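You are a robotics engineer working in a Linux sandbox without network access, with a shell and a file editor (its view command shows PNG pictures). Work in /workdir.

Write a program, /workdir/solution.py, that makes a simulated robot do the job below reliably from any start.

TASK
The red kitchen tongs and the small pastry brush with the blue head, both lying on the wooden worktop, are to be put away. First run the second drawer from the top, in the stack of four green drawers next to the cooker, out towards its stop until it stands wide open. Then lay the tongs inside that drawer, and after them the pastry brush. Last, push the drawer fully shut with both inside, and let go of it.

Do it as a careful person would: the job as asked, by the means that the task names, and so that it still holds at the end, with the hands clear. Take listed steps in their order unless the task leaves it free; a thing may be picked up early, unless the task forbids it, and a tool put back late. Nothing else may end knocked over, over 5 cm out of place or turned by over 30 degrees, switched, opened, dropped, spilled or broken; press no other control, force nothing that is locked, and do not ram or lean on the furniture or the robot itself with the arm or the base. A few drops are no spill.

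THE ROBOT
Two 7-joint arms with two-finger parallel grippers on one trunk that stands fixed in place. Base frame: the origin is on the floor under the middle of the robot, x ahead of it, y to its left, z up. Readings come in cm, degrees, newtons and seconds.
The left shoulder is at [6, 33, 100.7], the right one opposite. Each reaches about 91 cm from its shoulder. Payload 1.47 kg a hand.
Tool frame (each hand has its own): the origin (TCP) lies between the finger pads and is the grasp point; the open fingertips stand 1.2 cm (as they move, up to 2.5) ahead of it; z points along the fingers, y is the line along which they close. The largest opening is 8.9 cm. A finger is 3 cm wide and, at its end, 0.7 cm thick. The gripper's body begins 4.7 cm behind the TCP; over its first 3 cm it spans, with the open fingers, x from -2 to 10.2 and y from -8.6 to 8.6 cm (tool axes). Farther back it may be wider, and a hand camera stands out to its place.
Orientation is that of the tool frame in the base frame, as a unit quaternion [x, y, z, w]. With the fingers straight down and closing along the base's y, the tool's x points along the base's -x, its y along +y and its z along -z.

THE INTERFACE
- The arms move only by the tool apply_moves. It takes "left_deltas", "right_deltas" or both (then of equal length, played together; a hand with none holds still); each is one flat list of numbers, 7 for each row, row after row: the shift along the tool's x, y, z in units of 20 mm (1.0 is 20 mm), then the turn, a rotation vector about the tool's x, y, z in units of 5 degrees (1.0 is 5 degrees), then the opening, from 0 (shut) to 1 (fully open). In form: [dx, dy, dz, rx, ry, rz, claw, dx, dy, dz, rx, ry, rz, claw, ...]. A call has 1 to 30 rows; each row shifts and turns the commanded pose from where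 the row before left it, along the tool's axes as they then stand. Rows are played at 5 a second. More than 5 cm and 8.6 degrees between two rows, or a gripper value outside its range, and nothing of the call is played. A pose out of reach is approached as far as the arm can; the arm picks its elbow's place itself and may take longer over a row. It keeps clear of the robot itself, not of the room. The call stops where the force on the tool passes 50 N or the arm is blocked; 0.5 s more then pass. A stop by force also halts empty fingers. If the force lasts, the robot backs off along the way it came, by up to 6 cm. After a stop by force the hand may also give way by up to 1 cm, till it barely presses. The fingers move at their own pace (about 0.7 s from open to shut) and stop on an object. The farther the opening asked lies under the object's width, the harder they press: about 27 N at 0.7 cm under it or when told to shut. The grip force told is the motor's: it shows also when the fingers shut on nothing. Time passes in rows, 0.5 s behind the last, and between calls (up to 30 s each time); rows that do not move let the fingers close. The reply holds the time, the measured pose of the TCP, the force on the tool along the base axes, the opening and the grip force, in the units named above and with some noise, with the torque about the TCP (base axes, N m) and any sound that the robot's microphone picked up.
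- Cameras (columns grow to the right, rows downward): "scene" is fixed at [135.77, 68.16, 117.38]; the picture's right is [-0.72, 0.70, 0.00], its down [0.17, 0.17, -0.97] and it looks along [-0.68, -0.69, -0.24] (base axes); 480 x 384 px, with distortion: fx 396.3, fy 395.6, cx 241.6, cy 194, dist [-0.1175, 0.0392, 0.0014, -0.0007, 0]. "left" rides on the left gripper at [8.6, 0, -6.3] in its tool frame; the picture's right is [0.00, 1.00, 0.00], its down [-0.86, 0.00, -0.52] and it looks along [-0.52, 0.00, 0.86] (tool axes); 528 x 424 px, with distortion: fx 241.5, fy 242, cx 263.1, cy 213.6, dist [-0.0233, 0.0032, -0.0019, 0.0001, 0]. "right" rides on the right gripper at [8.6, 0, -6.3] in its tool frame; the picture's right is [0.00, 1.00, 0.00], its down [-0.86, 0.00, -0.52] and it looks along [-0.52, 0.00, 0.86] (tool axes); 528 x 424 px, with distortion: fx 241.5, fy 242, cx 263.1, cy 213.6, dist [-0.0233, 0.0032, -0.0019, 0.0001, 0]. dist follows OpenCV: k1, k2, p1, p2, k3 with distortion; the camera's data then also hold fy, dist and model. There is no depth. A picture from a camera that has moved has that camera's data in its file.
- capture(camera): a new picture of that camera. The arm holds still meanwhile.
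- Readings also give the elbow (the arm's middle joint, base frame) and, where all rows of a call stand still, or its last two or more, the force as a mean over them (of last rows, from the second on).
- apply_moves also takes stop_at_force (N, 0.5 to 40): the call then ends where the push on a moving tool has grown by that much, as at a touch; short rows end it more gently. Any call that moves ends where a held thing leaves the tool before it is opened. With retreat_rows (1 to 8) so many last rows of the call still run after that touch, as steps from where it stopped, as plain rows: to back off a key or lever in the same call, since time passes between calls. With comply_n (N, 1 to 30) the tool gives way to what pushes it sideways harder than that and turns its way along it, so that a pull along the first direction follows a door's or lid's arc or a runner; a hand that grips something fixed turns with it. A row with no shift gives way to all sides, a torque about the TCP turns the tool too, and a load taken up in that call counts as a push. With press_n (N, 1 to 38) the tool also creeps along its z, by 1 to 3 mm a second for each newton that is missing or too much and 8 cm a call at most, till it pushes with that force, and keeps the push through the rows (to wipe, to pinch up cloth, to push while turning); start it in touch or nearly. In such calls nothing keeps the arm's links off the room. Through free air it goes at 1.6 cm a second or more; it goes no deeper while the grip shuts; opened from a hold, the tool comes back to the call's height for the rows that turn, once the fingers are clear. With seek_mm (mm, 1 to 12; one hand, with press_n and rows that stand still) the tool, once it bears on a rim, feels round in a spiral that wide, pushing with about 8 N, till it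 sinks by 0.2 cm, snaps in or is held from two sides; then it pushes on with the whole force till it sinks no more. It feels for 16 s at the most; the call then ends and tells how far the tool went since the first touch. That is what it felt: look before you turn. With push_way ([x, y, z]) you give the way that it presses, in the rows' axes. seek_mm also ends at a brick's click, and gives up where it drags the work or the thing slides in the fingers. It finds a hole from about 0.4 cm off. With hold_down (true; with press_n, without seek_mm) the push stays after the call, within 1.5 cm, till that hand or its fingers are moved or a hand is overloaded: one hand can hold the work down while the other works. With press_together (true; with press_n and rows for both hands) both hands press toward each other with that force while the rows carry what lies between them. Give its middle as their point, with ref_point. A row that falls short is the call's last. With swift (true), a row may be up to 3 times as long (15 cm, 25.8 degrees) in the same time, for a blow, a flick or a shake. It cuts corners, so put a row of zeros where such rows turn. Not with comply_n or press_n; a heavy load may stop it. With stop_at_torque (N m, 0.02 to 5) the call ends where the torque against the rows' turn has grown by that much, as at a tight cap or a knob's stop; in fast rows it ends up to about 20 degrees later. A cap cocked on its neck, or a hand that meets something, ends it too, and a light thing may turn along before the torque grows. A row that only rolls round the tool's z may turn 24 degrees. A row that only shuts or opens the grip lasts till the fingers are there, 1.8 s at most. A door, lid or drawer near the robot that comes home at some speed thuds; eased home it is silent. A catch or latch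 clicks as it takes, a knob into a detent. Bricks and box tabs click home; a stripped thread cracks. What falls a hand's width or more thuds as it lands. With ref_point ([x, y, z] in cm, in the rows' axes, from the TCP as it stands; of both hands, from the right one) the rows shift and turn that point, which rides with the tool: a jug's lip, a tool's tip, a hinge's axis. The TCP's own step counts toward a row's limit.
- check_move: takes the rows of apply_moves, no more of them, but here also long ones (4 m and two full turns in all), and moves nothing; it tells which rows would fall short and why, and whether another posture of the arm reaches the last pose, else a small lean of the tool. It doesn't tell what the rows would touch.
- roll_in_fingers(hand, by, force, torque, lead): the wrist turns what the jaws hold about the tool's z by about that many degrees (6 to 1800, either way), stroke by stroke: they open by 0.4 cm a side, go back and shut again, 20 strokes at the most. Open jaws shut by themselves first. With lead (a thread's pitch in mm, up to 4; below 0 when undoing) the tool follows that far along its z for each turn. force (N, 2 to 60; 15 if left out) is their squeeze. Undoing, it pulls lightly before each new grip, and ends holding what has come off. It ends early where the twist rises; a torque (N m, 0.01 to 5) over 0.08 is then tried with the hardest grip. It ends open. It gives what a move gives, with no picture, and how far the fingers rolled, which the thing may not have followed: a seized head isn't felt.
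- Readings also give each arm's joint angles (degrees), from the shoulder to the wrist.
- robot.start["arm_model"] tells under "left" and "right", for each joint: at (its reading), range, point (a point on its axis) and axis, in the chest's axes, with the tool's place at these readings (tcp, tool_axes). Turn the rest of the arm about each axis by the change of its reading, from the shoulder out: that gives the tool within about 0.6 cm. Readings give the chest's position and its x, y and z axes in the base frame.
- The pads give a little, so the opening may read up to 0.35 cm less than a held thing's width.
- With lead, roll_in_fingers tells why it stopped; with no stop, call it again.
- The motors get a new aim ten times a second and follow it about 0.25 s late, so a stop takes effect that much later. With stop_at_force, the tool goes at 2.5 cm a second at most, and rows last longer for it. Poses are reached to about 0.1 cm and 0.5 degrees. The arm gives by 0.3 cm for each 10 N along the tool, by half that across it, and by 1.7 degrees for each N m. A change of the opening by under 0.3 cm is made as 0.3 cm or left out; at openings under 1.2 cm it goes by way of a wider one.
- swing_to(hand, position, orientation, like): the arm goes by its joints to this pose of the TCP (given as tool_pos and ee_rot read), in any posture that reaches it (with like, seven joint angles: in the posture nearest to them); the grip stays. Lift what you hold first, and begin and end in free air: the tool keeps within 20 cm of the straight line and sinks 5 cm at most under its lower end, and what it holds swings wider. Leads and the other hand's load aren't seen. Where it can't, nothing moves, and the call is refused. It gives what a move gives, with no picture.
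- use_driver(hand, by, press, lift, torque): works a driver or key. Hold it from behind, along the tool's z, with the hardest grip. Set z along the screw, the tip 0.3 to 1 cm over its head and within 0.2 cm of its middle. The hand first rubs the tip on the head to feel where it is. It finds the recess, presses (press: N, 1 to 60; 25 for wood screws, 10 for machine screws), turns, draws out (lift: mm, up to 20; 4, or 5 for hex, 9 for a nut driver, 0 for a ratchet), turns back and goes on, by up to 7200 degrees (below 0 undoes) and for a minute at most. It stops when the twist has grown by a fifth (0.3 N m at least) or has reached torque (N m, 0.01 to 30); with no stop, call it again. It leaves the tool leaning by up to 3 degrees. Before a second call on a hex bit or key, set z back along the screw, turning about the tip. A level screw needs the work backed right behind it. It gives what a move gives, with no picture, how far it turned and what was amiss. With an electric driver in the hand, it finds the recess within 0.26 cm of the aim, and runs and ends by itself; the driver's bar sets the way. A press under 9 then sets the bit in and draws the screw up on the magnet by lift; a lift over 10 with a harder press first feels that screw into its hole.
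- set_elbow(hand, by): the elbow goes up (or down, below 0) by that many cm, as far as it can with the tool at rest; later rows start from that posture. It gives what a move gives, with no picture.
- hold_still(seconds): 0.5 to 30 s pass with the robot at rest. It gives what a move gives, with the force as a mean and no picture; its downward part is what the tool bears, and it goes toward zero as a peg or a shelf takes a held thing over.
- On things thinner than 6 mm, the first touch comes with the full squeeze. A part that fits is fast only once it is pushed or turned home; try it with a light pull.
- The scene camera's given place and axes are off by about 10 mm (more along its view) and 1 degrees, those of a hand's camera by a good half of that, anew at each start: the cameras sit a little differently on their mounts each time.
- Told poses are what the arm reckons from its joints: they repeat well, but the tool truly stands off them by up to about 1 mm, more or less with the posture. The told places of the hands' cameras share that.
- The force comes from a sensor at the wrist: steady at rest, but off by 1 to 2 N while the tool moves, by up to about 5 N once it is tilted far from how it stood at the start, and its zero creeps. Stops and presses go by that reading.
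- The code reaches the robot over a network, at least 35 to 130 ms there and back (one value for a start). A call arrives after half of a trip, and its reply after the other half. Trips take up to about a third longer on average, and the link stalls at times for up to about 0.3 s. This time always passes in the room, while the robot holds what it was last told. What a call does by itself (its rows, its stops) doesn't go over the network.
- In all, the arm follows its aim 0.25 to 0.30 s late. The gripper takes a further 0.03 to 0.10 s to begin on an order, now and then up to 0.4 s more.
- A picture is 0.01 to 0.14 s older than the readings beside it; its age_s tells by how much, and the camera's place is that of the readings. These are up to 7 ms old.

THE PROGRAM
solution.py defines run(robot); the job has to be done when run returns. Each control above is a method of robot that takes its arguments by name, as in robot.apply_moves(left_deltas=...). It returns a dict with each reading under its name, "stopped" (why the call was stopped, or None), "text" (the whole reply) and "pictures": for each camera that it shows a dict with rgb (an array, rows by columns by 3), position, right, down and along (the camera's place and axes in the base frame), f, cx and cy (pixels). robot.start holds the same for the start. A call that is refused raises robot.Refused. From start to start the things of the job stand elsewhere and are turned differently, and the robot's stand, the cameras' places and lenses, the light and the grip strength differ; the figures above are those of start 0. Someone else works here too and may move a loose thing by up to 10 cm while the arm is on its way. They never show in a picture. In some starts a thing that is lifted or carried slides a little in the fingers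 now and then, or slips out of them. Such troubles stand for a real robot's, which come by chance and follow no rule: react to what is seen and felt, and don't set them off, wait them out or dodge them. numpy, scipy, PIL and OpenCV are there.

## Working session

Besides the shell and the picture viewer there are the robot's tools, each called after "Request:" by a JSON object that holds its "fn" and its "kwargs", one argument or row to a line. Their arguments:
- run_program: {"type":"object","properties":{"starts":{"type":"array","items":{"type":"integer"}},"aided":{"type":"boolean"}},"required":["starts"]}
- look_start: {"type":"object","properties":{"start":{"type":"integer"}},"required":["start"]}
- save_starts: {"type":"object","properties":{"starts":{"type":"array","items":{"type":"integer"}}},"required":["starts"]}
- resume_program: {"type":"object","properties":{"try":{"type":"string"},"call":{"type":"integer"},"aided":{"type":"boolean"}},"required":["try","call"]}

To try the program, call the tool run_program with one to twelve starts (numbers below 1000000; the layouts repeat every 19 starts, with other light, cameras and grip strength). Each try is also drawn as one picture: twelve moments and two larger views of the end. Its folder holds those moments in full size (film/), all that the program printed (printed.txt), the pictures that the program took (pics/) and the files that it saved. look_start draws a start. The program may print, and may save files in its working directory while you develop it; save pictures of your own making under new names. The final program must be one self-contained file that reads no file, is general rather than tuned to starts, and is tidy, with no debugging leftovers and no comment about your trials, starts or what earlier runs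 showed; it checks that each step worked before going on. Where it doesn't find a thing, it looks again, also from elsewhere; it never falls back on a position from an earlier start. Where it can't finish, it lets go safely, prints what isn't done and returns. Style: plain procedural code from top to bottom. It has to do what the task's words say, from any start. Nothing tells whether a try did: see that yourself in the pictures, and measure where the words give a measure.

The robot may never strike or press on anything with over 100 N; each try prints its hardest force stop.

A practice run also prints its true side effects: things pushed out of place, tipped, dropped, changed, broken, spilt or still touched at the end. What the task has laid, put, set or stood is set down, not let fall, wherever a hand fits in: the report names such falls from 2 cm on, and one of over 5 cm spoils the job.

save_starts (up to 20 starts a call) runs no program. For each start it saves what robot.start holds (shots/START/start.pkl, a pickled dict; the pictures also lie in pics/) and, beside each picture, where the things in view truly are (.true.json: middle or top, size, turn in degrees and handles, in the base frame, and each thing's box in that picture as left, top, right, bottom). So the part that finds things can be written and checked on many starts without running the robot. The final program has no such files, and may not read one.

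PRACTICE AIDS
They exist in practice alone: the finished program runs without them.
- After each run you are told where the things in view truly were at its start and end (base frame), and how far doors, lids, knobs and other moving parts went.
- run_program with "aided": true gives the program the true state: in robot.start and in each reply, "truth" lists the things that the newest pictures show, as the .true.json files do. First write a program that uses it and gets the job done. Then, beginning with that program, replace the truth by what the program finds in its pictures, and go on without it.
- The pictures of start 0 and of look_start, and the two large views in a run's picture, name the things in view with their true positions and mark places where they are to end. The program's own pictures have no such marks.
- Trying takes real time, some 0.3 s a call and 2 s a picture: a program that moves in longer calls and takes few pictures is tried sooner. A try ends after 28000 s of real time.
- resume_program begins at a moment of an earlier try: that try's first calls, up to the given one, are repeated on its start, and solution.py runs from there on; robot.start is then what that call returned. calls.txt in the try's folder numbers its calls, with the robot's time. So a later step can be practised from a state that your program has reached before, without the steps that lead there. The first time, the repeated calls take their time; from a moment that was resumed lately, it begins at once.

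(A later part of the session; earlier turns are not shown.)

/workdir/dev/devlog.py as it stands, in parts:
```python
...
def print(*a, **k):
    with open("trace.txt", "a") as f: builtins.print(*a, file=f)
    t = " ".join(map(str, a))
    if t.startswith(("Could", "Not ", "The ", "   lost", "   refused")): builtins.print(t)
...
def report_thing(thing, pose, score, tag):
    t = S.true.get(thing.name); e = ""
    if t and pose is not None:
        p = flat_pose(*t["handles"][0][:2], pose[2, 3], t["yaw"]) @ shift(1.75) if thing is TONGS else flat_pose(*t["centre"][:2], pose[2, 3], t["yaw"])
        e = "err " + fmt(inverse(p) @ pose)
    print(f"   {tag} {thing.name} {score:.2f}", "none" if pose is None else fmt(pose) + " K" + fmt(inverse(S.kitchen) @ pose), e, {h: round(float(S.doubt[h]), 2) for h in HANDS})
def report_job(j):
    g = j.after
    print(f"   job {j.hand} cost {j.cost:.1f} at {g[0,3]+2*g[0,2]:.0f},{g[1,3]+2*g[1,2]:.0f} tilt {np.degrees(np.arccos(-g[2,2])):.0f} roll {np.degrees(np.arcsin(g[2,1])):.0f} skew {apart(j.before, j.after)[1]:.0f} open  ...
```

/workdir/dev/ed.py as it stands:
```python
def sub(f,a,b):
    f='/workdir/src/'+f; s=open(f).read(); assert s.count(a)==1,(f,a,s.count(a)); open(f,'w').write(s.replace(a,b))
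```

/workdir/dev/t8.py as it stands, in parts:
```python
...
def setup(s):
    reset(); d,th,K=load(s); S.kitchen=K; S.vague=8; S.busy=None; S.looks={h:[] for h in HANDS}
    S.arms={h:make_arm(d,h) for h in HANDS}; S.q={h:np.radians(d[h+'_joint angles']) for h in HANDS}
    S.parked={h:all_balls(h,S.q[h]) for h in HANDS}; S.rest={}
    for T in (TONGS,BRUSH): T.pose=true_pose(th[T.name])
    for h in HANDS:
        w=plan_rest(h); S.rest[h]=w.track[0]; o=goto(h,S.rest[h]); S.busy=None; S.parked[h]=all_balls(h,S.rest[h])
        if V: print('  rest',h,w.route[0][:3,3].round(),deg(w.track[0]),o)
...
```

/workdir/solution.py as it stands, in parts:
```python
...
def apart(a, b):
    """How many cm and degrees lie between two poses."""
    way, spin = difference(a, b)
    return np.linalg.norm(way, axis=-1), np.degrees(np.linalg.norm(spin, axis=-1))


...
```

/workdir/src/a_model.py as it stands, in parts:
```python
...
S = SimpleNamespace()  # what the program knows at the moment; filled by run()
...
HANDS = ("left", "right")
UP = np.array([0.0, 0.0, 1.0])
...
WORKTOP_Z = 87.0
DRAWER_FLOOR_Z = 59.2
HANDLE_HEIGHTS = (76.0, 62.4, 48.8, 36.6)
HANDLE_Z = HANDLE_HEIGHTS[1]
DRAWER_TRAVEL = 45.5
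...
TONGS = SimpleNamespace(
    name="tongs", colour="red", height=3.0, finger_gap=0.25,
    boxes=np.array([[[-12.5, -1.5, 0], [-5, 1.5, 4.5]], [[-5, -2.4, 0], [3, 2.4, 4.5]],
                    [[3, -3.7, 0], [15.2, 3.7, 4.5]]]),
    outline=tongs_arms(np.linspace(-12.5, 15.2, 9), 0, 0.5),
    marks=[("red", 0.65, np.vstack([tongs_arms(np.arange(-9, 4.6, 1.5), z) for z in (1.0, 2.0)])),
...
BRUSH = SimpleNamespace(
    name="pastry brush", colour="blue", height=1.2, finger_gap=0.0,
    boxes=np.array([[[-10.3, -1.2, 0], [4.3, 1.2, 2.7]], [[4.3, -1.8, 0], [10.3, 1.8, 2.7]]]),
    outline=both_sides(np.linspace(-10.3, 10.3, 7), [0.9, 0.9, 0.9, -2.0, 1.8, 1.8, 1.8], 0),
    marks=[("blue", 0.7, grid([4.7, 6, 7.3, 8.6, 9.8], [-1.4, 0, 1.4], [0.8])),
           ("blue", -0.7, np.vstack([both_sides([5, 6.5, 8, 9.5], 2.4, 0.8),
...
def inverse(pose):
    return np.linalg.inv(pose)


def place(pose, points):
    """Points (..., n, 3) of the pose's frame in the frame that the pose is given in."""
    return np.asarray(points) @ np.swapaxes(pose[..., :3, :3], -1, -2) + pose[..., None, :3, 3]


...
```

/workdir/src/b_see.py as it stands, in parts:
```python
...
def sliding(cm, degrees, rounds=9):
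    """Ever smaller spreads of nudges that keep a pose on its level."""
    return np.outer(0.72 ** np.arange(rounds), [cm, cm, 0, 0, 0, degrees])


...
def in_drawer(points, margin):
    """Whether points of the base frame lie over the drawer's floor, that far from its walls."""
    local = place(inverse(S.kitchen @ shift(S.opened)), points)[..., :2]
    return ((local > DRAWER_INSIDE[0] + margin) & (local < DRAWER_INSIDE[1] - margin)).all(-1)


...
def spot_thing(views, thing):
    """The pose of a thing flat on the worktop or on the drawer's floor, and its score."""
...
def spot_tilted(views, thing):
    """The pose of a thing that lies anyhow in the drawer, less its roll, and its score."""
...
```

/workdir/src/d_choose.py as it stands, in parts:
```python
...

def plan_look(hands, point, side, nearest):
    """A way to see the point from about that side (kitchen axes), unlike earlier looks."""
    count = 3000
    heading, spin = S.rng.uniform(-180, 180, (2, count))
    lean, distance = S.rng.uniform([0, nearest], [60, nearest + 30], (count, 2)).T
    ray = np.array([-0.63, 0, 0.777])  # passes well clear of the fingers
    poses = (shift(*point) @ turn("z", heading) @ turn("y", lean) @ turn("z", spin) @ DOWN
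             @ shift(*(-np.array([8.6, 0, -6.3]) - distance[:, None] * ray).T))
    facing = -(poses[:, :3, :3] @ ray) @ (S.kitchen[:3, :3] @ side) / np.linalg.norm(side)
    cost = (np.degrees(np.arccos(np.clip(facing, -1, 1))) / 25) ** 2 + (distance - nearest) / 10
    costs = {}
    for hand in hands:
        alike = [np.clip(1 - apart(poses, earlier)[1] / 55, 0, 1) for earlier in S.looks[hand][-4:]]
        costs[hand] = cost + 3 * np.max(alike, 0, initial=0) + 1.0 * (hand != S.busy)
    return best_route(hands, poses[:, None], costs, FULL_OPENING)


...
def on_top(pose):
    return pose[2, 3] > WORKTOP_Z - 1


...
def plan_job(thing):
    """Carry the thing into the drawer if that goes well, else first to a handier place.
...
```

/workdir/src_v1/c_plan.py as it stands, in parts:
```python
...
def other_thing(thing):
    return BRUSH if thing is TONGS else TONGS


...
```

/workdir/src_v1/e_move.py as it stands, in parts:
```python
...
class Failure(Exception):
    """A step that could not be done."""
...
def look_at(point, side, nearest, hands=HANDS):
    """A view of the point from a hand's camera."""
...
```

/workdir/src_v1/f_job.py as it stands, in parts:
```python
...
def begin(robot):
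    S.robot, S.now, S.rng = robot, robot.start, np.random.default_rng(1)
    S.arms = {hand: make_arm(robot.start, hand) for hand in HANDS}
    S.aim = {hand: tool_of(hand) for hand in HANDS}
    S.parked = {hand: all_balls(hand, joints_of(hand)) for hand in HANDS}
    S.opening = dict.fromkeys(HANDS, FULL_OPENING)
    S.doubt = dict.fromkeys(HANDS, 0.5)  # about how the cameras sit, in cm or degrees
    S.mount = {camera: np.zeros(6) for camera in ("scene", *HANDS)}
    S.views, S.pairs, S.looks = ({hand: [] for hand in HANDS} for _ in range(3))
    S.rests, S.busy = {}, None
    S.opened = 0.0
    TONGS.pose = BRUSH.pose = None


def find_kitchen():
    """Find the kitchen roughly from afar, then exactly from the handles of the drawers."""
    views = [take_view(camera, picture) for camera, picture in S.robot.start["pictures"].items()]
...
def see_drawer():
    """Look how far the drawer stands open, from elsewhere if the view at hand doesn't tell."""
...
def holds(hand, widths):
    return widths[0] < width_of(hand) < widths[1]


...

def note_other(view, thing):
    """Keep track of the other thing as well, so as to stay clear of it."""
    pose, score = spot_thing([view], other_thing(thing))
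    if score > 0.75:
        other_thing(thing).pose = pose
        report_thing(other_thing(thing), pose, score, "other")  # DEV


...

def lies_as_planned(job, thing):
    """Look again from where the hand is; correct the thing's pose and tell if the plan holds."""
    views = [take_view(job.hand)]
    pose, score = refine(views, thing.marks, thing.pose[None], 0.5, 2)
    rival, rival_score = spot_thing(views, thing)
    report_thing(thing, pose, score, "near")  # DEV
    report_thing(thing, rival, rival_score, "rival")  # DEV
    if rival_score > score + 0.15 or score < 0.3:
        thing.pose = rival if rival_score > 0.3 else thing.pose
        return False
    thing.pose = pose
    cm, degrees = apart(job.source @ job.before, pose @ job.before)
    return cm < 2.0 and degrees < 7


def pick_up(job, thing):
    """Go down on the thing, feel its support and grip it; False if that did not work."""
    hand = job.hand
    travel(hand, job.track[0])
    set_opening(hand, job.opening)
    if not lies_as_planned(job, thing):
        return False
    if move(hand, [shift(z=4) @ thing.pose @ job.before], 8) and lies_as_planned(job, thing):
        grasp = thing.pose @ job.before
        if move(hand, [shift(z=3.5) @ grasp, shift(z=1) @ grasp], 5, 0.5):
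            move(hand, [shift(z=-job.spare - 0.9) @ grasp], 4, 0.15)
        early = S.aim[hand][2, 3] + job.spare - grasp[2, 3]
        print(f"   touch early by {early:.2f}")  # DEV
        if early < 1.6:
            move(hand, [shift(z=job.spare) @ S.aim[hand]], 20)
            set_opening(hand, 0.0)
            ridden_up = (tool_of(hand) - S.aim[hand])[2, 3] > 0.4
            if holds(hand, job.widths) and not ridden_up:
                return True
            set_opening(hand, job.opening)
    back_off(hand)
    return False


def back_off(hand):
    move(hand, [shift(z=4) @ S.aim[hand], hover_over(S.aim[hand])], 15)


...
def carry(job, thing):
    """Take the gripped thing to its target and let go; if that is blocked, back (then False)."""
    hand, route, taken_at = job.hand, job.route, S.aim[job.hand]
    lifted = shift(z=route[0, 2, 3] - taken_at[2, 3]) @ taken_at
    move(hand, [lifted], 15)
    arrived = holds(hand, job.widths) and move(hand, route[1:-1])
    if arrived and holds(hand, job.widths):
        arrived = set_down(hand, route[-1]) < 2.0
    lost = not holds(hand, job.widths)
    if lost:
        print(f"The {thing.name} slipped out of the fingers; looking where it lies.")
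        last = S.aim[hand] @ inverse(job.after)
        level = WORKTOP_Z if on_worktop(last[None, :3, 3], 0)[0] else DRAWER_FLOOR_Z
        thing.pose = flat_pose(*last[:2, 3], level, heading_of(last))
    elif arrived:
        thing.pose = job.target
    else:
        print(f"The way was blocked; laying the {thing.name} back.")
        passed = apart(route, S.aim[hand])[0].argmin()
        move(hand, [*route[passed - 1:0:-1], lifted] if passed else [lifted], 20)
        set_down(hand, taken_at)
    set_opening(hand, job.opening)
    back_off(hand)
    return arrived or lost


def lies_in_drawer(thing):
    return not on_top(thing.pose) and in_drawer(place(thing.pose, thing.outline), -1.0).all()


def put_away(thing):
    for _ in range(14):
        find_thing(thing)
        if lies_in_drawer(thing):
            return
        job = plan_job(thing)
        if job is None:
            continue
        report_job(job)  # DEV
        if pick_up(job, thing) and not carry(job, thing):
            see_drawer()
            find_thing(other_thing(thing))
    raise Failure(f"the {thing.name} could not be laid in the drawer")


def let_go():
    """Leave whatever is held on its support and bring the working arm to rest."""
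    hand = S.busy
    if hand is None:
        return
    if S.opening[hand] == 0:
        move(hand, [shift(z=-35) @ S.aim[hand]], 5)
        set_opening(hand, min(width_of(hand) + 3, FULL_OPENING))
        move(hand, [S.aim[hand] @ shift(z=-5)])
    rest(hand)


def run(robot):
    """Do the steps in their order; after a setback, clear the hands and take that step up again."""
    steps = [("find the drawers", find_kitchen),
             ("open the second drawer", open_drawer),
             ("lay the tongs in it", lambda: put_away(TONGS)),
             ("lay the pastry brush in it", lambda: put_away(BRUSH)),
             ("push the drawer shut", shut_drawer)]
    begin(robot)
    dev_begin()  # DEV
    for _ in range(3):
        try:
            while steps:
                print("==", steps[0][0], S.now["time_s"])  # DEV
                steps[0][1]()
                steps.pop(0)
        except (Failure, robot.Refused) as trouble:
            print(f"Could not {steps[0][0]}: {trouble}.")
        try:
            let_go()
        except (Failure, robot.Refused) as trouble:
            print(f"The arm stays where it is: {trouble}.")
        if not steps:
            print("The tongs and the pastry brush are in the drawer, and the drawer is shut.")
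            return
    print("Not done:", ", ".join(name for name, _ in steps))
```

View /workdir/v.jpg

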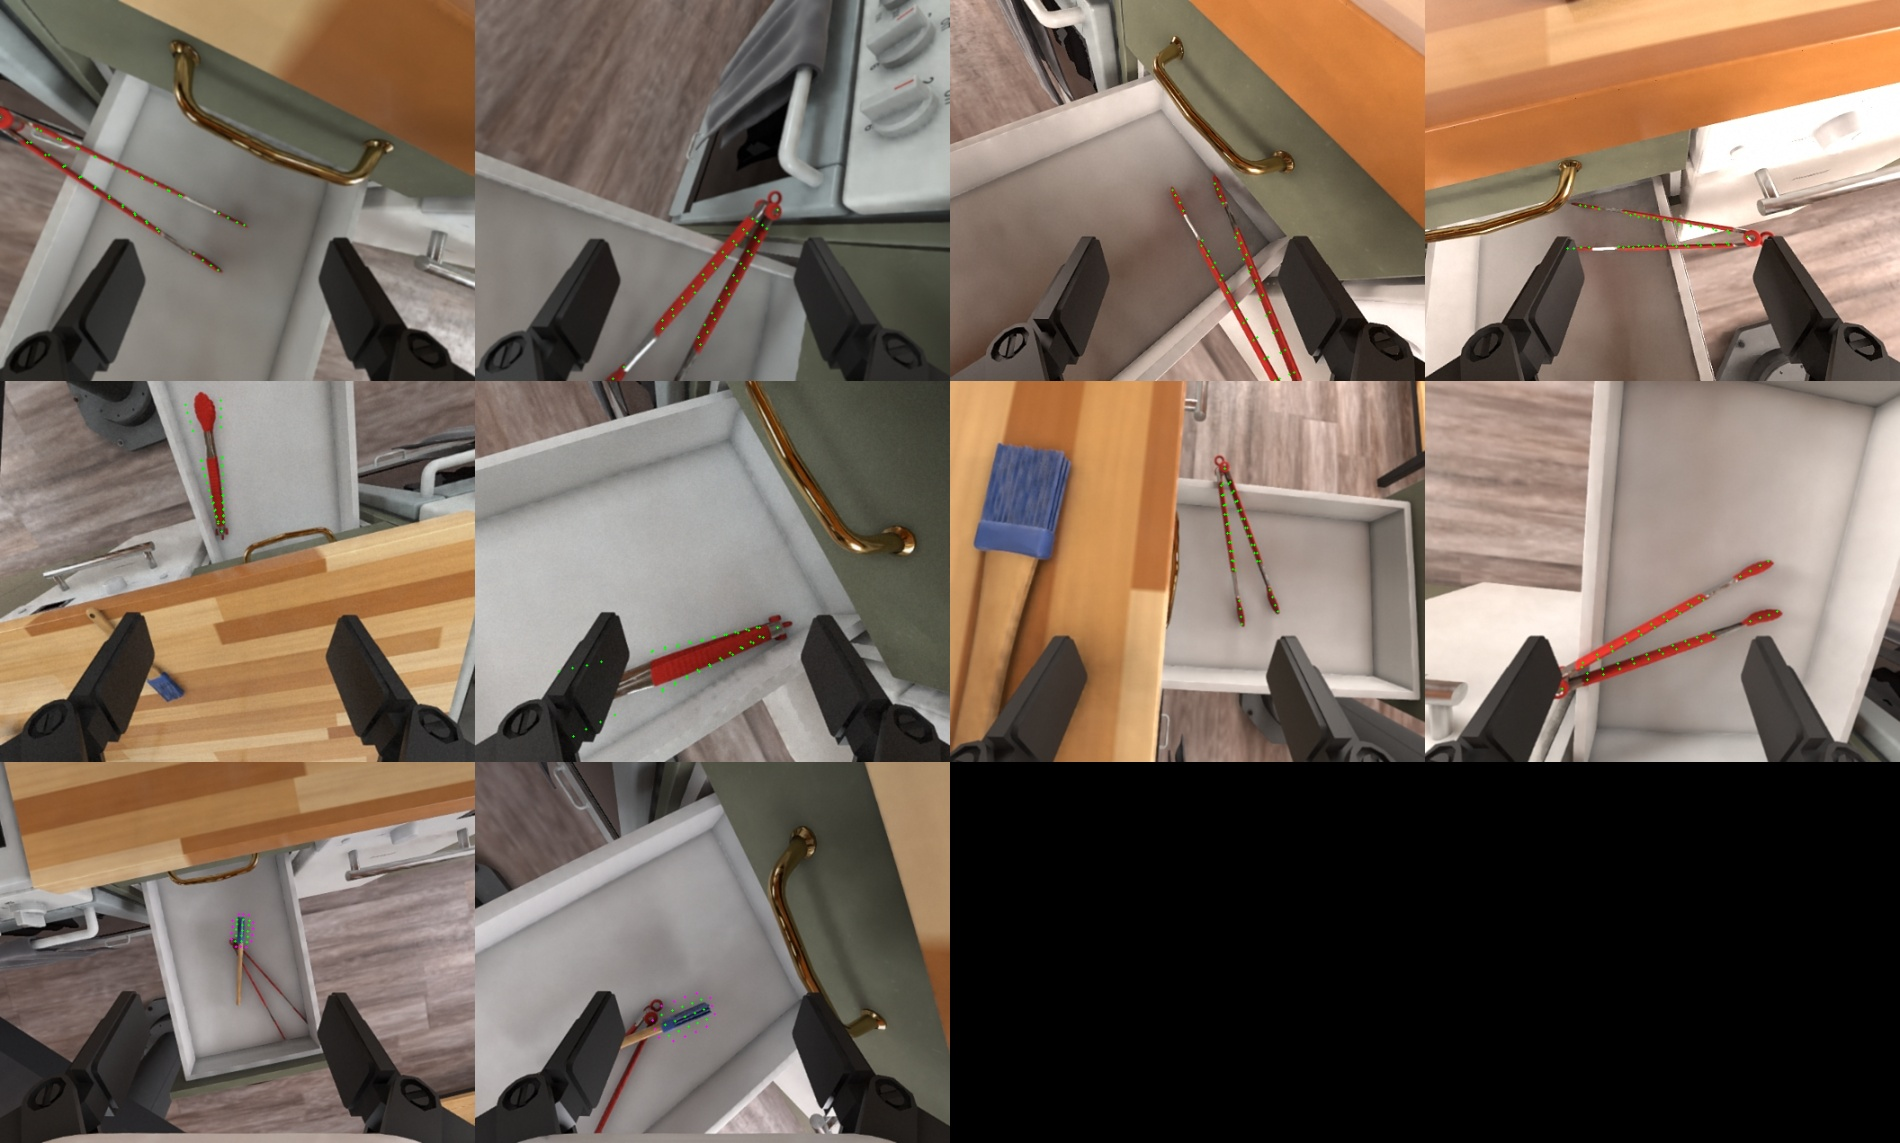

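```bash
cd /workdir && python - <<'E'
exec(open('/workdir/dev/ed.py').read())
sub('f_job.py','thing.pose[None], 0.5, 2)','thing.pose[None], sliding(0.5, 2))')
s=open('src/f_job.py').read()
i=s.index('def note_other('); j=s.index('def lies_as_planned(')
s=s[:i]+'''def locate(views, thing):
    """The thing's pose and its score; it counts as tilted only where that fits clearly better."""
    pose, score = spot_thing(views, thing)
    if len(views) > 1 and not (score > 0.5 and on_top(pose)):
        tilted, tilted_score = spot_tilted(views, thing)
        report_thing(thing, pose, score, "flat")  # DEV
        report_thing(thing, tilted, tilted_score, "tilted")  # DEV
        if tilted_score > score + 0.1:
            return tilted, tilted_score
    return pose, score


def look_down_on(spot, nearest, hands=HANDS):
    """A view from above; in the drawer a little from its front, so as to see under the worktop."""
    return look_at(spot, UP if spot[2] > WORKTOP_Z - 1 else [0.4, 0, 1], nearest, hands)


def find_thing(thing):
    """Look where the thing was last seen, and then all over the worktop and the drawer.

    It is found once two views agree on it.  The other thing is noted too, if they show it.
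    """
    sweep = place(S.kitchen, [[-22, 12, 87], [20, 0, 60], [-25, -15, 87], [-22, 40, 87]] * 2)
    looks = [] if thing.pose is None else [(thing.pose[:3, 3], 28)]
    for spot, nearest in looks + [(spot, 42) for spot in sweep]:
        views = [look_down_on(spot, nearest)]
        pose, score = locate(views, thing)
        report_thing(thing, pose, score, "first")  # DEV
        for needed in (0.62, 0.58, 0.52):
            if score < 0.3:
                break
            views = [views[-1], look_down_on(pose[:3, 3], 28, [S.busy])]
            pose, score = locate(views, thing)
            report_thing(thing, pose, score, "find")  # DEV
            if score > needed:
                thing.pose = pose
                pose, score = spot_thing(views, other_thing(thing))
                if score > 0.75:
                    other_thing(thing).pose = pose
                    report_thing(other_thing(thing), pose, score, "other")  # DEV
                return
    raise Failure(f"the {thing.name} could not be found")


'''+s[j:]
i=s.index('def lies_in_drawer('); j=s.index('def let_go(')
s=s[:i]+'''def lies_in_drawer(thing):
    outline = place(thing.pose, thing.outline)
    return in_drawer(outline, -1.0).all() and outline[:, 2].max() < DRAWER_RIM_Z


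def put_away(thing):
    """Lay the thing in the drawer; if it falls in instead, take it up again and lay it down."""
    retakes = 3
    for _ in range(14):
        find_thing(thing)
        if lies_in_drawer(thing):
            if not (thing.fell and retakes):
                return
            retakes -= 1
        job = plan_job(thing)
        if job is None:
            continue
        report_job(job)  # DEV
        if pick_up(job, thing) and not carry(job, thing):
            see_drawer()
            find_thing(other_thing(thing))
    raise Failure(f"the {thing.name} could not be laid in the drawer")


'''+s[j:]
open('src/f_job.py','w').write(s)
sub('f_job.py','''    TONGS.pose = BRUSH.pose = None


def find_kitchen''','''    TONGS.pose = BRUSH.pose = None
    TONGS.fell = BRUSH.fell = False


def find_kitchen''')
sub('f_job.py','''    lost = not holds(hand, job.widths)
    if lost:''','''    thing.fell = not holds(hand, job.widths)
    if thing.fell:''')
sub('f_job.py','return arrived or lost','return arrived or thing.fell')
sub('f_job.py','''             ("lay the tongs in it",''','''             ("find the pastry brush", lambda: find_thing(BRUSH)),
             ("lay the tongs in it",''')
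sub('a_model.py','DRAWER_FLOOR_Z = 59.2\n','DRAWER_FLOOR_Z = 59.2\nDRAWER_RIM_Z = 66.0\n')
s=open('dev/exp3.py').read().replace("    back_off(hand)\n","    thing.fell = True\n    back_off(hand)\n"); open('dev/exp3.py','w').write(s)
E
cat > dev/t17.py <<'E'
exec(open('/workdir/dev/t8.py').read().split("V=1")[0]); V=0
for s in range(19):
    setup(s)
    print(s,[ (inverse(S.kitchen)@t.pose)[:2,3].round().tolist()+[round(float(place(inverse(S.kitchen)@t.pose,t.outline)[:,1].max()))] for t in (TONGS,BRUSH)])
E
python dev/t17.py
```

```text
0 [[-15.0, -16.0, -8], [-16.0, 14.0, 19]]
1 [[-10.0, -7.0, 4], [-14.0, 22.0, 32]]
2 [[-32.0, -6.0, 6], [-9.0, 21.0, 27]]
3 [[-32.0, 15.0, 19], [-18.0, 34.0, 36]]
4 [[-37.0, -12.0, -7], [-34.0, 28.0, 36]]
5 [[-9.0, -9.0, 3], [-10.0, 50.0, 58]]
6 [[-27.0, -12.0, 0], [-6.0, 28.0, 38]]
7 [[-13.0, -21.0, -17], [-15.0, -9.0, -6]]
8 [[-7.0, 7.0, 20], [-10.0, 27.0, 30]]
9 [[-12.0, -5.0, 3], [-12.0, 32.0, 41]]
10 [[-14.0, 1.0, 8], [-24.0, 28.0, 31]]
11 [[-25.0, -7.0, 5], [-19.0, 18.0, 29]]
12 [[-7.0, 5.0, 17], [-36.0, 26.0, 30]]
13 [[-32.0, -10.0, 5], [-4.0, -9.0, 2]]
14 [[-25.0, -18.0, -9], [-24.0, 3.0, 8]]
15 [[-33.0, -7.0, -1], [-47.0, 15.0, 24]]
16 [[-16.0, 2.0, 8], [-18.0, 42.0, 45]]
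17 [[-16.0, -4.0, 1], [-8.0, 24.0, 33]]
18 [[-19.0, 5.0, 12], [-19.0, 26.0, 28]]
```

```bash
cd /workdir && python - <<'E'
exec(open('/workdir/dev/ed.py').read())
sub('c_plan.py','''    facing = -(poses[:, :3, :3] @ ray) @ (S.kitchen[:3, :3] @ side) / np.linalg.norm(side)
''','''    sights = poses[:, :3, :3] @ ray
    facing = -sights @ (S.kitchen[:3, :3] @ side) / np.linalg.norm(side)
''') if 'def plan_look' in open('src/c_plan.py').read() else sub('d_choose.py','''    facing = -(poses[:, :3, :3] @ ray) @ (S.kitchen[:3, :3] @ side) / np.linalg.norm(side)
''','''    sights = poses[:, :3, :3] @ ray
    facing = -sights @ (S.kitchen[:3, :3] @ side) / np.linalg.norm(side)
''')
f='c_plan.py' if 'def plan_look' in open('src/c_plan.py').read() else 'd_choose.py'
sub(f,'''        alike = [np.clip(1 - apart(poses, earlier)[1] / 55, 0, 1) for earlier in S.looks[hand][-4:]]
''','''        alike = [1 - apart(poses, earlier)[1] / 55 for earlier in S.looks[hand][-4:]]
        alike += [1 - np.linalg.norm(sights - last[:3, :3] @ ray, axis=1) / 0.42
                  for last in S.looks[hand][-1:]]
''')
E
./build.sh && cat dev/exp3.py >> solution.py && sed -n 1,40p dev/t13.py
```

```text
1426 solution.py
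exec(open('/workdir/dev/t8.py').read().split("V=1")[0]); V=0
for s in map(int,sys.argv[2:]):
    setup(s); S.vague=0; S.opened=free_travel(); base={T.name:T.pose for T in (TONGS,BRUSH)}; rng=np.random.default_rng(s+100*int(sys.argv[1])); out=f'{s:2d}'
    for rep in range(5):
        for T in (TONGS,BRUSH): T.pose=base[T.name]
        for T in (TONGS,BRUSH):
            for _ in range(200):
                a=rng.uniform(0,6.3); d=rng.uniform(5,10); p=shift(d*np.cos(a),d*np.sin(a))@base[T.name]@turn('z',rng.uniform(-35,35))
                k=inverse(S.kitchen)@p; o=place(k,T.outline)
                if -55<k[0,3]<-3 and k[1,3]>-21 and o[:,0].min()>-58 and gap_to_other(T,p[None])[0]>1 and box_distance(o+[0,0,2],np.eye(4),KITCHEN_BOXES[12:14]).min()>0: T.pose=p; break
        out+=' ||'
        for T in (TONGS,BRUSH):
            k0=inverse(S.kitchen)@T.pose
            for k in range(5):
                j=plan_job(T)
                if j is None: out+=f' NONE({T.name[0]} {k0[0,3]:.0f},{k0[1,3]:.0f},{heading_of(k0):.0f} d{awkwardness(T.pose)*2+63:.0f})'; break
                out+=f' {"W" if j.target[2,3]>80 else "D"}{j.cost:.0f}'
                T.pose=j.target
                if T.pose[2,3]<70: break
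    print(out,flush=True)
```

Request:
{"fn": "run_program", "kwargs": {
  "starts": [0,1,2,4,7,8,13,15],
  "aided": true
}}

```text
start 0: the program ran to its end; ended at 498 s after 222 calls; force stops 0; side effects: tongs was dropped, not set down; pastry brush was dropped, not set down; picture: runs/021_start0/film.png
truly, at the start (base frame, cm): second left kitchen unit drawer middle [88.9, -28.8, 61.0], slid to 0.0 (shut 0.0, open 45.5); tongs middle [91.4, -11.6, 88.5], turned 151.0 degrees; pastry brush middle [73.1, -33.1, 87.6], turned 114.0 degrees
truly, at the end (base frame, cm): second left kitchen unit drawer middle [88.9, -28.8, 61.0], slid to -0.0 (shut 0.0, open 45.5); tongs middle [94.5, -24.8, 60.7], turned 144.0 degrees; pastry brush middle [92.4, -34.5, 59.8], turned 170.0 degrees; dishwasher start button middle [31.9, -54.9, 74.5], slid to -0.0 (shut 0.0, open 0.2); lemon middle [49.9, -75.9, 94.7], turned 169.0 degrees; clementine middle [47.1, -75.2, 89.8], turned 135.0 degrees; dishwasher program dial middle [48.9, -36.6, 75.1], turned to 0.0 degrees (shut 0.0, open 240.0); clementine middle [52.8, -76.2, 89.7], turned 136.0 degrees; fruit bowl middle [49.5, -79.2, 90.9], turned 135.0 degrees
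truly, parts that move: second left kitchen unit drawer slides from 0 (shut) to 455 (open) mm: 0 at the start, 0 to 455 on the way, -0 at the end; dishwasher start button slides from 0 (shut) to 2 (open) mm: -0 at the start, -0 to -0 on the way, -0 at the end; dishwasher program dial turns from 0 (shut) to 240 (open) degrees: 0 at the start, 0 to 0 on the way, 0 at the end; dishwasher power button slides from 0 (shut) to 2 (open) mm: -0 at the start, -0 to -0 on the way, -0 at the end; cooker front right knob turns from 180 (shut) to 0 (open) degrees: 180 at the start, 180 to 180 on the way, 180 at the end; cooker back right knob turns from 180 (shut) to 0 (open) degrees: 180 at the start, 180 to 180 on the way, 180 at the end; top left kitchen unit drawer slides from 0 (shut) to 455 (open) mm: 0 at the start, 0 to 0 on the way, -0 at the end; oven temperature knob turns from 0 (shut) to 260 (open) degrees: -0 at the start, -0 to -0 on the way, -0 at the end
TEST drop tongs [4.4 1.4 90.5] -90.0 -> [ 6.2  0.5 60.7] tilt 0
TEST drop pastry brush [2.1 0.0 90.5] 90.0 -> [ 7.3  2.4 59.8] tilt 0
The tongs and the pastry brush are in the drawer, and the drawer is shut.

start 1: the program ran to its end; ended at 472 s after 231 calls; force stops 0; side effects: pastry brush was dropped, not set down; tongs was dropped, not set down; picture: runs/021_start1/film.png
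truly, at the start (base frame, cm): second left kitchen unit drawer middle [85.4, -25.3, 61.0], slid to 0.0 (shut 0.0, open 45.5); tongs middle [81.6, -11.3, 88.5], turned -75.0 degrees; pastry brush middle [62.8, -33.8, 87.6], turned 35.0 degrees
truly, at the end (base frame, cm): second left kitchen unit drawer middle [85.4, -25.3, 61.0], slid to 0.0 (shut 0.0, open 45.5); lemon middle [46.3, -72.4, 94.7], turned 169.0 degrees; clementine middle [43.6, -71.7, 89.8], turned 135.0 degrees; clementine middle [49.2, -72.7, 89.7], turned 136.0 degrees; fruit bowl middle [46.0, -75.7, 90.9], turned 135.0 degrees; dishwasher program dial middle [45.4, -33.1, 75.1], turned to 0.0 degrees (shut 0.0, open 240.0); pepper middle [46.2, -79.5, 91.2], turned 164.0 degrees; banana middle [53.0, -76.9, 94.2], turned 175.0 degrees
truly, parts that move: second left kitchen unit drawer slides from 0 (shut) to 455 (open) mm: 0 at the start, 0 to 455 on the way, 0 at the end; dishwasher program dial turns from 0 (shut) to 240 (open) degrees: 0 at the start, 0 to 0 on the way, 0 at the end; dishwasher power button slides from 0 (shut) to 2 (open) mm: -0 at the start, -0 to -0 on the way, -0 at the end; dishwasher start button slides from 0 (shut) to 2 (open) mm: -0 at the start, -0 to -0 on the way, -0 at the end; cooker front right knob turns from 180 (shut) to 0 (open) degrees: 180 at the start, 180 to 180 on the way, 180 at the end; top left kitchen unit drawer slides from 0 (shut) to 455 (open) mm: 0 at the start, 0 to 0 on the way, -0 at the end; cooker back right knob turns from 180 (shut) to 0 (open) degrees: 180 at the start, 180 to 180 on the way, 180 at the end; oven temperature knob turns from 0 (shut) to 260 (open) degrees: -0 at the start, -0 to -0 on the way, -0 at the end
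TEST drop tongs [1.6 -1.3 90.5] 90.0 -> [23.8  1.3 60.7] tilt 180
TEST drop pastry brush [2.1 0.0 90.5] 90.0 -> [ 2.4  0.9 59.8] tilt 0
The tongs and the pastry brush are in the drawer, and the drawer is shut.

start 2: the program ran to its end; ended at 375 s after 181 calls; force stops 0; side effects: pastry brush tipped; tongs was dropped, not set down; pastry brush was dropped, not set down; picture: runs/021_start2/film.png
truly, at the start (base frame, cm): second left kitchen unit drawer middle [81.8, 28.8, 61.0], slid to 0.0 (shut 0.0, open 45.5); tongs middle [81.0, 39.6, 88.5], turned 119.0 degrees; pastry brush middle [86.4, 3.1, 87.6], turned -165.0 degrees; cooker front right knob middle [43.3, 33.0, 78.7], turned to 180.0 degrees (shut 180.0, open 0.0); cooker back right knob middle [37.7, 38.7, 78.7], turned to 180.0 degrees (shut 180.0, open 0.0); oven temperature knob middle [31.3, 45.0, 78.7], turned to -0.0 degrees (shut 0.0, open 260.0)
truly, at the end (base frame, cm): second left kitchen unit drawer middle [81.8, 28.8, 61.0], slid to 0.0 (shut 0.0, open 45.5); tongs middle [93.6, 41.7, 60.7], turned 166.0 degrees; pastry brush middle [82.3, 24.6, 59.7], turned 76.0 degrees; oven temperature knob middle [31.3, 45.0, 78.7], turned to -0.0 degrees (shut 0.0, open 260.0); oven function knob middle [24.9, 51.4, 78.7], turned to -0.0 degrees (shut 0.0, open 90.0); cooker back right knob middle [37.7, 38.7, 78.7], turned to 180.0 degrees (shut 180.0, open 0.0); cooker back left knob middle [18.6, 57.8, 78.7], turned to 180.0 degrees (shut 180.0, open 0.0); cooker front right knob middle [43.3, 33.0, 78.7], turned to 180.0 degrees (shut 180.0, open 0.0); cooker front left knob middle [12.9, 63.4, 78.7], turned to 180.0 degrees (shut 180.0, open 0.0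); hood visor middle [53.5, 67.0, 137.3], slid to 11.5 (shut 0.0, open 11.5)
truly, parts that move: second left kitchen unit drawer slides from 0 (shut) to 455 (open) mm: 0 at the start, 0 to 455 on the way, 0 at the end; cooker front right knob turns from 180 (shut) to 0 (open) degrees: 180 at the start, 180 to 180 on the way, 180 at the end; cooker back right knob turns from 180 (shut) to 0 (open) degrees: 180 at the start, 180 to 180 on the way, 180 at the end; oven temperature knob turns from 0 (shut) to 260 (open) degrees: -0 at the start, -0 to -0 on the way, -0 at the end; oven function knob turns from 0 (shut) to 90 (open) degrees: -0 at the start, -0 to -0 on the way, -0 at the end; cooker back left knob turns from 180 (shut) to 0 (open) degrees: 180 at the start, 180 to 180 on the way, 180 at the end; cooker front left knob turns from 180 (shut) to 0 (open) degrees: 180 at the start, 180 to 180 on the way, 180 at the end; hood visor slides from 0 (shut) to 115 (open) mm: 115 at the start, 115 to 115 on the way, 115 at the end
TEST drop tongs [6.7 1.6 90.5] -94.2 -> [ 3.4 -1.1 60.7] tilt 180
TEST drop pastry brush [2.1 0.0 90.5] -90.0 -> [15.4 -1.4 61.5] tilt 164
The tongs and the pastry brush are in the drawer, and the drawer is shut.

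start 4: the program ran to its end; ended at 740 s after 410 calls; force stops 0; side effects: tongs was dropped, not set down; tongs was let fall 24 cm into its place; picture: runs/021_start4/film.png
truly, at the start (base frame, cm): second left kitchen unit drawer middle [42.5, -78.2, 61.0], slid to 0.0 (shut 0.0, open 45.5); tongs middle [56.1, -91.8, 88.5], turned -69.0 degrees; pastry brush middle [14.7, -88.7, 87.6], turned -130.0 degrees; dishwasher program dial middle [8.7, -55.5, 75.1], turned to 0.0 degrees (shut 0.0, open 240.0); lemon middle [-18.4, -83.9, 94.7], turned 124.0 degrees
truly, at the end (base frame, cm): second left kitchen unit drawer middle [42.5, -32.7, 61.0], slid to 45.5 (shut 0.0, open 45.5); tongs middle [37.9, -46.5, 64.2], turned 5.0 degrees; second left kitchen unit drawer inside top [42.5, -39.0, 59.2], turned 180.0 degrees; pastry brush middle [14.7, -88.7, 87.6], turned -130.0 degrees; dishwasher power button middle [18.7, -56.4, 74.5], slid to -0.0 (shut 0.0, open 0.2); dishwasher program dial middle [8.7, -55.5, 75.1], turned to 0.0 degrees (shut 0.0, open 240.0)
truly, parts that move: second left kitchen unit drawer slides from 0 (shut) to 455 (open) mm: 0 at the start, 0 to 455 on the way, 455 at the end; dishwasher program dial turns from 0 (shut) to 240 (open) degrees: 0 at the start, 0 to 0 on the way, 0 at the end; cooker front right knob turns from 180 (shut) to 0 (open) degrees: 180 at the start, 180 to 180 on the way, 180 at the end; cooker back right knob turns from 180 (shut) to 0 (open) degrees: 180 at the start, 180 to 180 on the way, 180 at the end; dishwasher power button slides from 0 (shut) to 2 (open) mm: -0 at the start, -0 to -0 on the way, -0 at the end; top left kitchen unit drawer slides from 0 (shut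) to 455 (open) mm: 0 at the start, 0 to 0 on the way, 0 at the end; oven temperature knob turns from 0 (shut) to 260 (open) degrees: -0 at the start, -0 to -0 on the way, -0 at the end; third left kitchen unit drawer slides from 0 (shut) to 455 (open) mm: 0 at the start, 0 to 0 on the way, 0 at the end
TEST drop tongs [4.3 1.3 90.5] -90.0 -> [ 7.9  4.5 64.2] tilt 15
Could not lay the tongs in it: the tongs could not be laid in the drawer.
Could not lay the tongs in it: the tongs could not be laid in the drawer.
Could not lay the tongs in it: the tongs could not be laid in the drawer.
Not done: lay the tongs in it, lay the pastry brush in it, push the drawer shut

start 7: the program ran to its end; ended at 387 s after 177 calls; force stops 0; side effects: none; picture: runs/021_start7/film.png
truly, at the start (base frame, cm): second left kitchen unit drawer middle [88.9, 21.7, 61.0], slid to 0.0 (shut 0.0, open 45.5); tongs middle [66.2, 26.4, 88.5], turned -135.0 degrees; pastry brush middle [76.4, 21.9, 87.6], turned 56.0 degrees; cooker front right knob middle [50.4, 25.9, 78.7], turned to 180.0 degrees (shut 180.0, open 0.0); cooker back right knob middle [44.7, 31.6, 78.7], turned to 180.0 degrees (shut 180.0, open 0.0); oven temperature knob middle [38.4, 38.0, 78.7], turned to -0.0 degrees (shut 0.0, open 260.0); hood fan switch middle [59.3, 41.6, 137.1], slid to 0.0 (shut 0.0, open 3.6)
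truly, at the end (base frame, cm): second left kitchen unit drawer middle [88.9, 21.7, 61.0], slid to 0.0 (shut 0.0, open 45.5); tongs middle [87.5, 30.1, 60.7], turned 45.0 degrees; pastry brush middle [90.1, 17.8, 59.8], turned 20.0 degrees; oven function knob middle [32.0, 44.3, 78.7], turned to -0.0 degrees (shut 0.0, open 90.0); cooker back left knob middle [25.6, 50.7, 78.7], turned to 180.0 degrees (shut 180.0, open 0.0); oven temperature knob middle [38.4, 38.0, 78.7], turned to -0.0 degrees (shut 0.0, open 260.0); cooker front left knob middle [20.0, 56.3, 78.7], turned to 180.0 degrees (shut 180.0, open 0.0); cooker back right knob middle [44.7, 31.6, 78.7], turned to 180.0 degrees (shut 180.0, open 0.0); hood fan switch middle [59.3, 41.6, 137.1], slid to 0.0 (shut 0.0, open 3.6); cooker front right knob middle [50.4, 25.9, 78.7], turned to 180.0 degrees (shut 180.0, open 0.0); hood visor middle [60.6, 59.9, 137.3], slid to 11.5 (shut 0.0, open 11.5)
truly, parts that move: second left kitchen unit drawer slides from 0 (shut) to 455 (open) mm: 0 at the start, 0 to 455 on the way, 0 at the end; cooker front right knob turns from 180 (shut) to 0 (open) degrees: 180 at the start, 180 to 180 on the way, 180 at the end; cooker back right knob turns from 180 (shut) to 0 (open) degrees: 180 at the start, 180 to 180 on the way, 180 at the end; oven temperature knob turns from 0 (shut) to 260 (open) degrees: -0 at the start, -0 to -0 on the way, -0 at the end; hood fan switch slides from 0 (shut) to 36 (open) mm: 0 at the start, 0 to 0 on the way, 0 at the end; oven function knob turns from 0 (shut) to 90 (open) degrees: -0 at the start, -0 to -0 on the way, -0 at the end; cooker back left knob turns from 180 (shut) to 0 (open) degrees: 180 at the start, 180 to 180 on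 the way, 180 at the end; hood visor slides from 0 (shut) to 115 (open) mm: 115 at the start, 115 to 115 on the way, 115 at the end
TEST drop tongs [6.3 -1.4 90.5] 91.4 -> [ 7.8 -9.7 65.2] tilt 20
TEST drop pastry brush [-15.0 -9.2 90.5] -172.5 -> [-15.6  -8.7  87.6] tilt 0
The tongs and the pastry brush are in the drawer, and the drawer is shut.

start 8: the program ran to its end; ended at 380 s after 184 calls; force stops 0; side effects: pastry brush was dropped, not set down; tongs was dropped, not set down; picture: runs/021_start8/film.png
truly, at the start (base frame, cm): second left kitchen unit drawer middle [85.4, -25.3, 61.0], slid to 0.0 (shut 0.0, open 45.5); tongs middle [69.5, -19.5, 88.3], turned -85.0 degrees; pastry brush middle [56.2, -34.0, 87.6], turned -32.0 degrees; dishwasher program dial middle [45.4, -33.1, 75.1], turned to 0.0 degrees (shut 0.0, open 240.0); dishwasher power button middle [53.1, -26.6, 74.5], slid to -0.0 (shut 0.0, open 0.2)
truly, at the end (base frame, cm): second left kitchen unit drawer middle [85.4, -25.3, 61.0], slid to 0.0 (shut 0.0, open 45.5); lemon middle [46.3, -72.4, 94.7], turned 169.0 degrees; clementine middle [43.6, -71.7, 89.8], turned 135.0 degrees; clementine middle [49.2, -72.7, 89.7], turned 136.0 degrees; fruit bowl middle [46.0, -75.7, 90.9], turned 135.0 degrees; dishwasher program dial middle [45.4, -33.1, 75.1], turned to 0.0 degrees (shut 0.0, open 240.0); pepper middle [46.2, -79.5, 91.2], turned 164.0 degrees
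truly, parts that move: second left kitchen unit drawer slides from 0 (shut) to 455 (open) mm: 0 at the start, 0 to 455 on the way, 0 at the end; dishwasher program dial turns from 0 (shut) to 240 (open) degrees: 0 at the start, 0 to 0 on the way, 0 at the end; dishwasher power button slides from 0 (shut) to 2 (open) mm: -0 at the start, -0 to -0 on the way, -0 at the end; dishwasher start button slides from 0 (shut) to 2 (open) mm: -0 at the start, -0 to -0 on the way, -0 at the end; cooker front right knob turns from 180 (shut) to 0 (open) degrees: 180 at the start, 180 to 180 on the way, 180 at the end; cooker back right knob turns from 180 (shut) to 0 (open) degrees: 180 at the start, 180 to 180 on the way, 180 at the end; top left kitchen unit drawer slides from 0 (shut) to 455 (open) mm: 0 at the start, 0 to 0 on the way, 0 at the end; oven temperature knob turns from 0 (shut) to 260 (open) degrees: -0 at the start, -0 to -0 on the way, -0 at the end
TEST drop tongs [3.3 -1.4 90.5] 90.0 -> [ 9.3 -0.  60.7] tilt 180
TEST drop pastry brush [4.4 0.0 90.5] 90.0 -> [ 4.1  1.3 59.8] tilt 0
The tongs and the pastry brush are in the drawer, and the drawer is shut.

start 13: the program ran to its end; ended at 407 s after 205 calls; force stops 0; side effects: pastry brush tipped; pastry brush was dropped, not set down; tongs was dropped, not set down; picture: runs/021_start13/film.png
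truly, at the start (base frame, cm): second left kitchen unit drawer middle [81.8, 28.8, 61.0], slid to 0.0 (shut 0.0, open 45.5); tongs middle [82.4, 41.3, 88.5], turned -46.0 degrees; pastry brush middle [61.2, 20.6, 87.6], turned -48.0 degrees; cooker front right knob middle [43.3, 33.0, 78.7], turned to 180.0 degrees (shut 180.0, open 0.0); cooker back right knob middle [37.7, 38.7, 78.7], turned to 180.0 degrees (shut 180.0, open 0.0); oven temperature knob middle [31.3, 45.0, 78.7], turned to -0.0 degrees (shut 0.0, open 260.0)
truly, at the end (base frame, cm): second left kitchen unit drawer middle [81.8, 28.8, 61.0], slid to -0.0 (shut 0.0, open 45.5); tongs middle [86.7, 37.5, 62.9], turned -75.0 degrees; pastry brush middle [101.5, 45.4, 59.7], turned 125.0 degrees; cooker back right knob middle [37.7, 38.7, 78.7], turned to 180.0 degrees (shut 180.0, open 0.0); oven function knob middle [24.9, 51.4, 78.7], turned to -0.0 degrees (shut 0.0, open 90.0); cooker front right knob middle [43.3, 33.0, 78.7], turned to 180.0 degrees (shut 180.0, open 0.0); cooker back left knob middle [18.6, 57.8, 78.7], turned to 180.0 degrees (shut 180.0, open 0.0); hood visor middle [53.5, 67.0, 137.3], slid to 11.5 (shut 0.0, open 11.5); cooker front left knob middle [12.9, 63.4, 78.7], turned to 180.0 degrees (shut 180.0, open 0.0)
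truly, parts that move: second left kitchen unit drawer slides from 0 (shut) to 455 (open) mm: 0 at the start, 0 to 455 on the way, -0 at the end; cooker front right knob turns from 180 (shut) to 0 (open) degrees: 180 at the start, 180 to 180 on the way, 180 at the end; cooker back right knob turns from 180 (shut) to 0 (open) degrees: 180 at the start, 180 to 180 on the way, 180 at the end; oven temperature knob turns from 0 (shut) to 260 (open) degrees: -0 at the start, -0 to -0 on the way, -0 at the end; oven function knob turns from 0 (shut) to 90 (open) degrees: -0 at the start, -0 to -0 on the way, -0 at the end; cooker back left knob turns from 180 (shut) to 0 (open) degrees: 180 at the start, 180 to 180 on the way, 180 at the end; hood visor slides from 0 (shut) to 115 (open) mm: 115 at the start, 115 to 115 on the way, 115 at the end; cooker front left knob turns from 180 (shut) to 0 (open) degrees: 180 at the start, 180 to 180 on the way, 180 at the end
TEST drop tongs [0.5 -1.3 90.5] 90.0 -> [12.3 -2.1 62.9] tilt 90
The way was blocked; laying the tongs back.
TEST drop pastry brush [2.7 0.0 90.5] -90.0 -> [-4.1  2.2 59.7] tilt 179
The tongs and the pastry brush are in the drawer, and the drawer is shut.

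start 15: the program ran to its end; ended at 451 s after 214 calls; force stops 0; side effects: none; picture: runs/021_start15/film.png
truly, at the start (base frame, cm): second left kitchen unit drawer middle [71.2, -46.5, 61.0], slid to 0.0 (shut 0.0, open 45.5); tongs middle [84.1, -47.3, 88.5], turned -20.0 degrees; pastry brush middle [76.2, -73.3, 87.6], turned -95.0 degrees; dishwasher power button middle [38.9, -47.8, 74.5], slid to -0.0 (shut 0.0, open 0.2); dishwasher program dial middle [31.2, -54.3, 75.1], turned to 0.0 degrees (shut 0.0, open 240.0)
truly, at the end (base frame, cm): second left kitchen unit drawer middle [71.2, -46.5, 61.0], slid to -0.0 (shut 0.0, open 45.5); dishwasher program dial middle [31.2, -54.3, 75.1], turned to 0.0 degrees (shut 0.0, open 240.0); dishwasher power button middle [38.9, -47.8, 74.5], slid to -0.0 (shut 0.0, open 0.2)
truly, parts that move: second left kitchen unit drawer slides from 0 (shut) to 455 (open) mm: 0 at the start, 0 to 383.9 on the way, -0 at the end; dishwasher power button slides from 0 (shut) to 2 (open) mm: -0 at the start, -0 to -0 on the way, -0 at the end; dishwasher program dial turns from 0 (shut) to 240 (open) degrees: 0 at the start, 0 to 0 on the way, 0 at the end; cooker front right knob turns from 180 (shut) to 0 (open) degrees: 180 at the start, 180 to 180 on the way, 180 at the end; cooker back right knob turns from 180 (shut) to 0 (open) degrees: 180 at the start, 180 to 180 on the way, 180 at the end; top left kitchen unit drawer slides from 0 (shut) to 455 (open) mm: 0 at the start, 0 to 0 on the way, 0 at the end; oven temperature knob turns from 0 (shut) to 260 (open) degrees: -0 at the start, -0 to -0 on the way, -0 at the end; third left kitchen unit drawer slides from 0 (shut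) to 455 (open) mm: 0 at the start, 0 to 0 on the way, 0 at the end
TEST drop tongs [1.0 1.3 90.5] -90.0 -> [18.7 -4.6 64.2] tilt 19
TEST drop pastry brush [-23.8 8.4 90.5] 108.1 -> [-23.9   8.5  87.6] tilt 0
The tongs and the pastry brush are in the drawer, and the drawer is shut.
```

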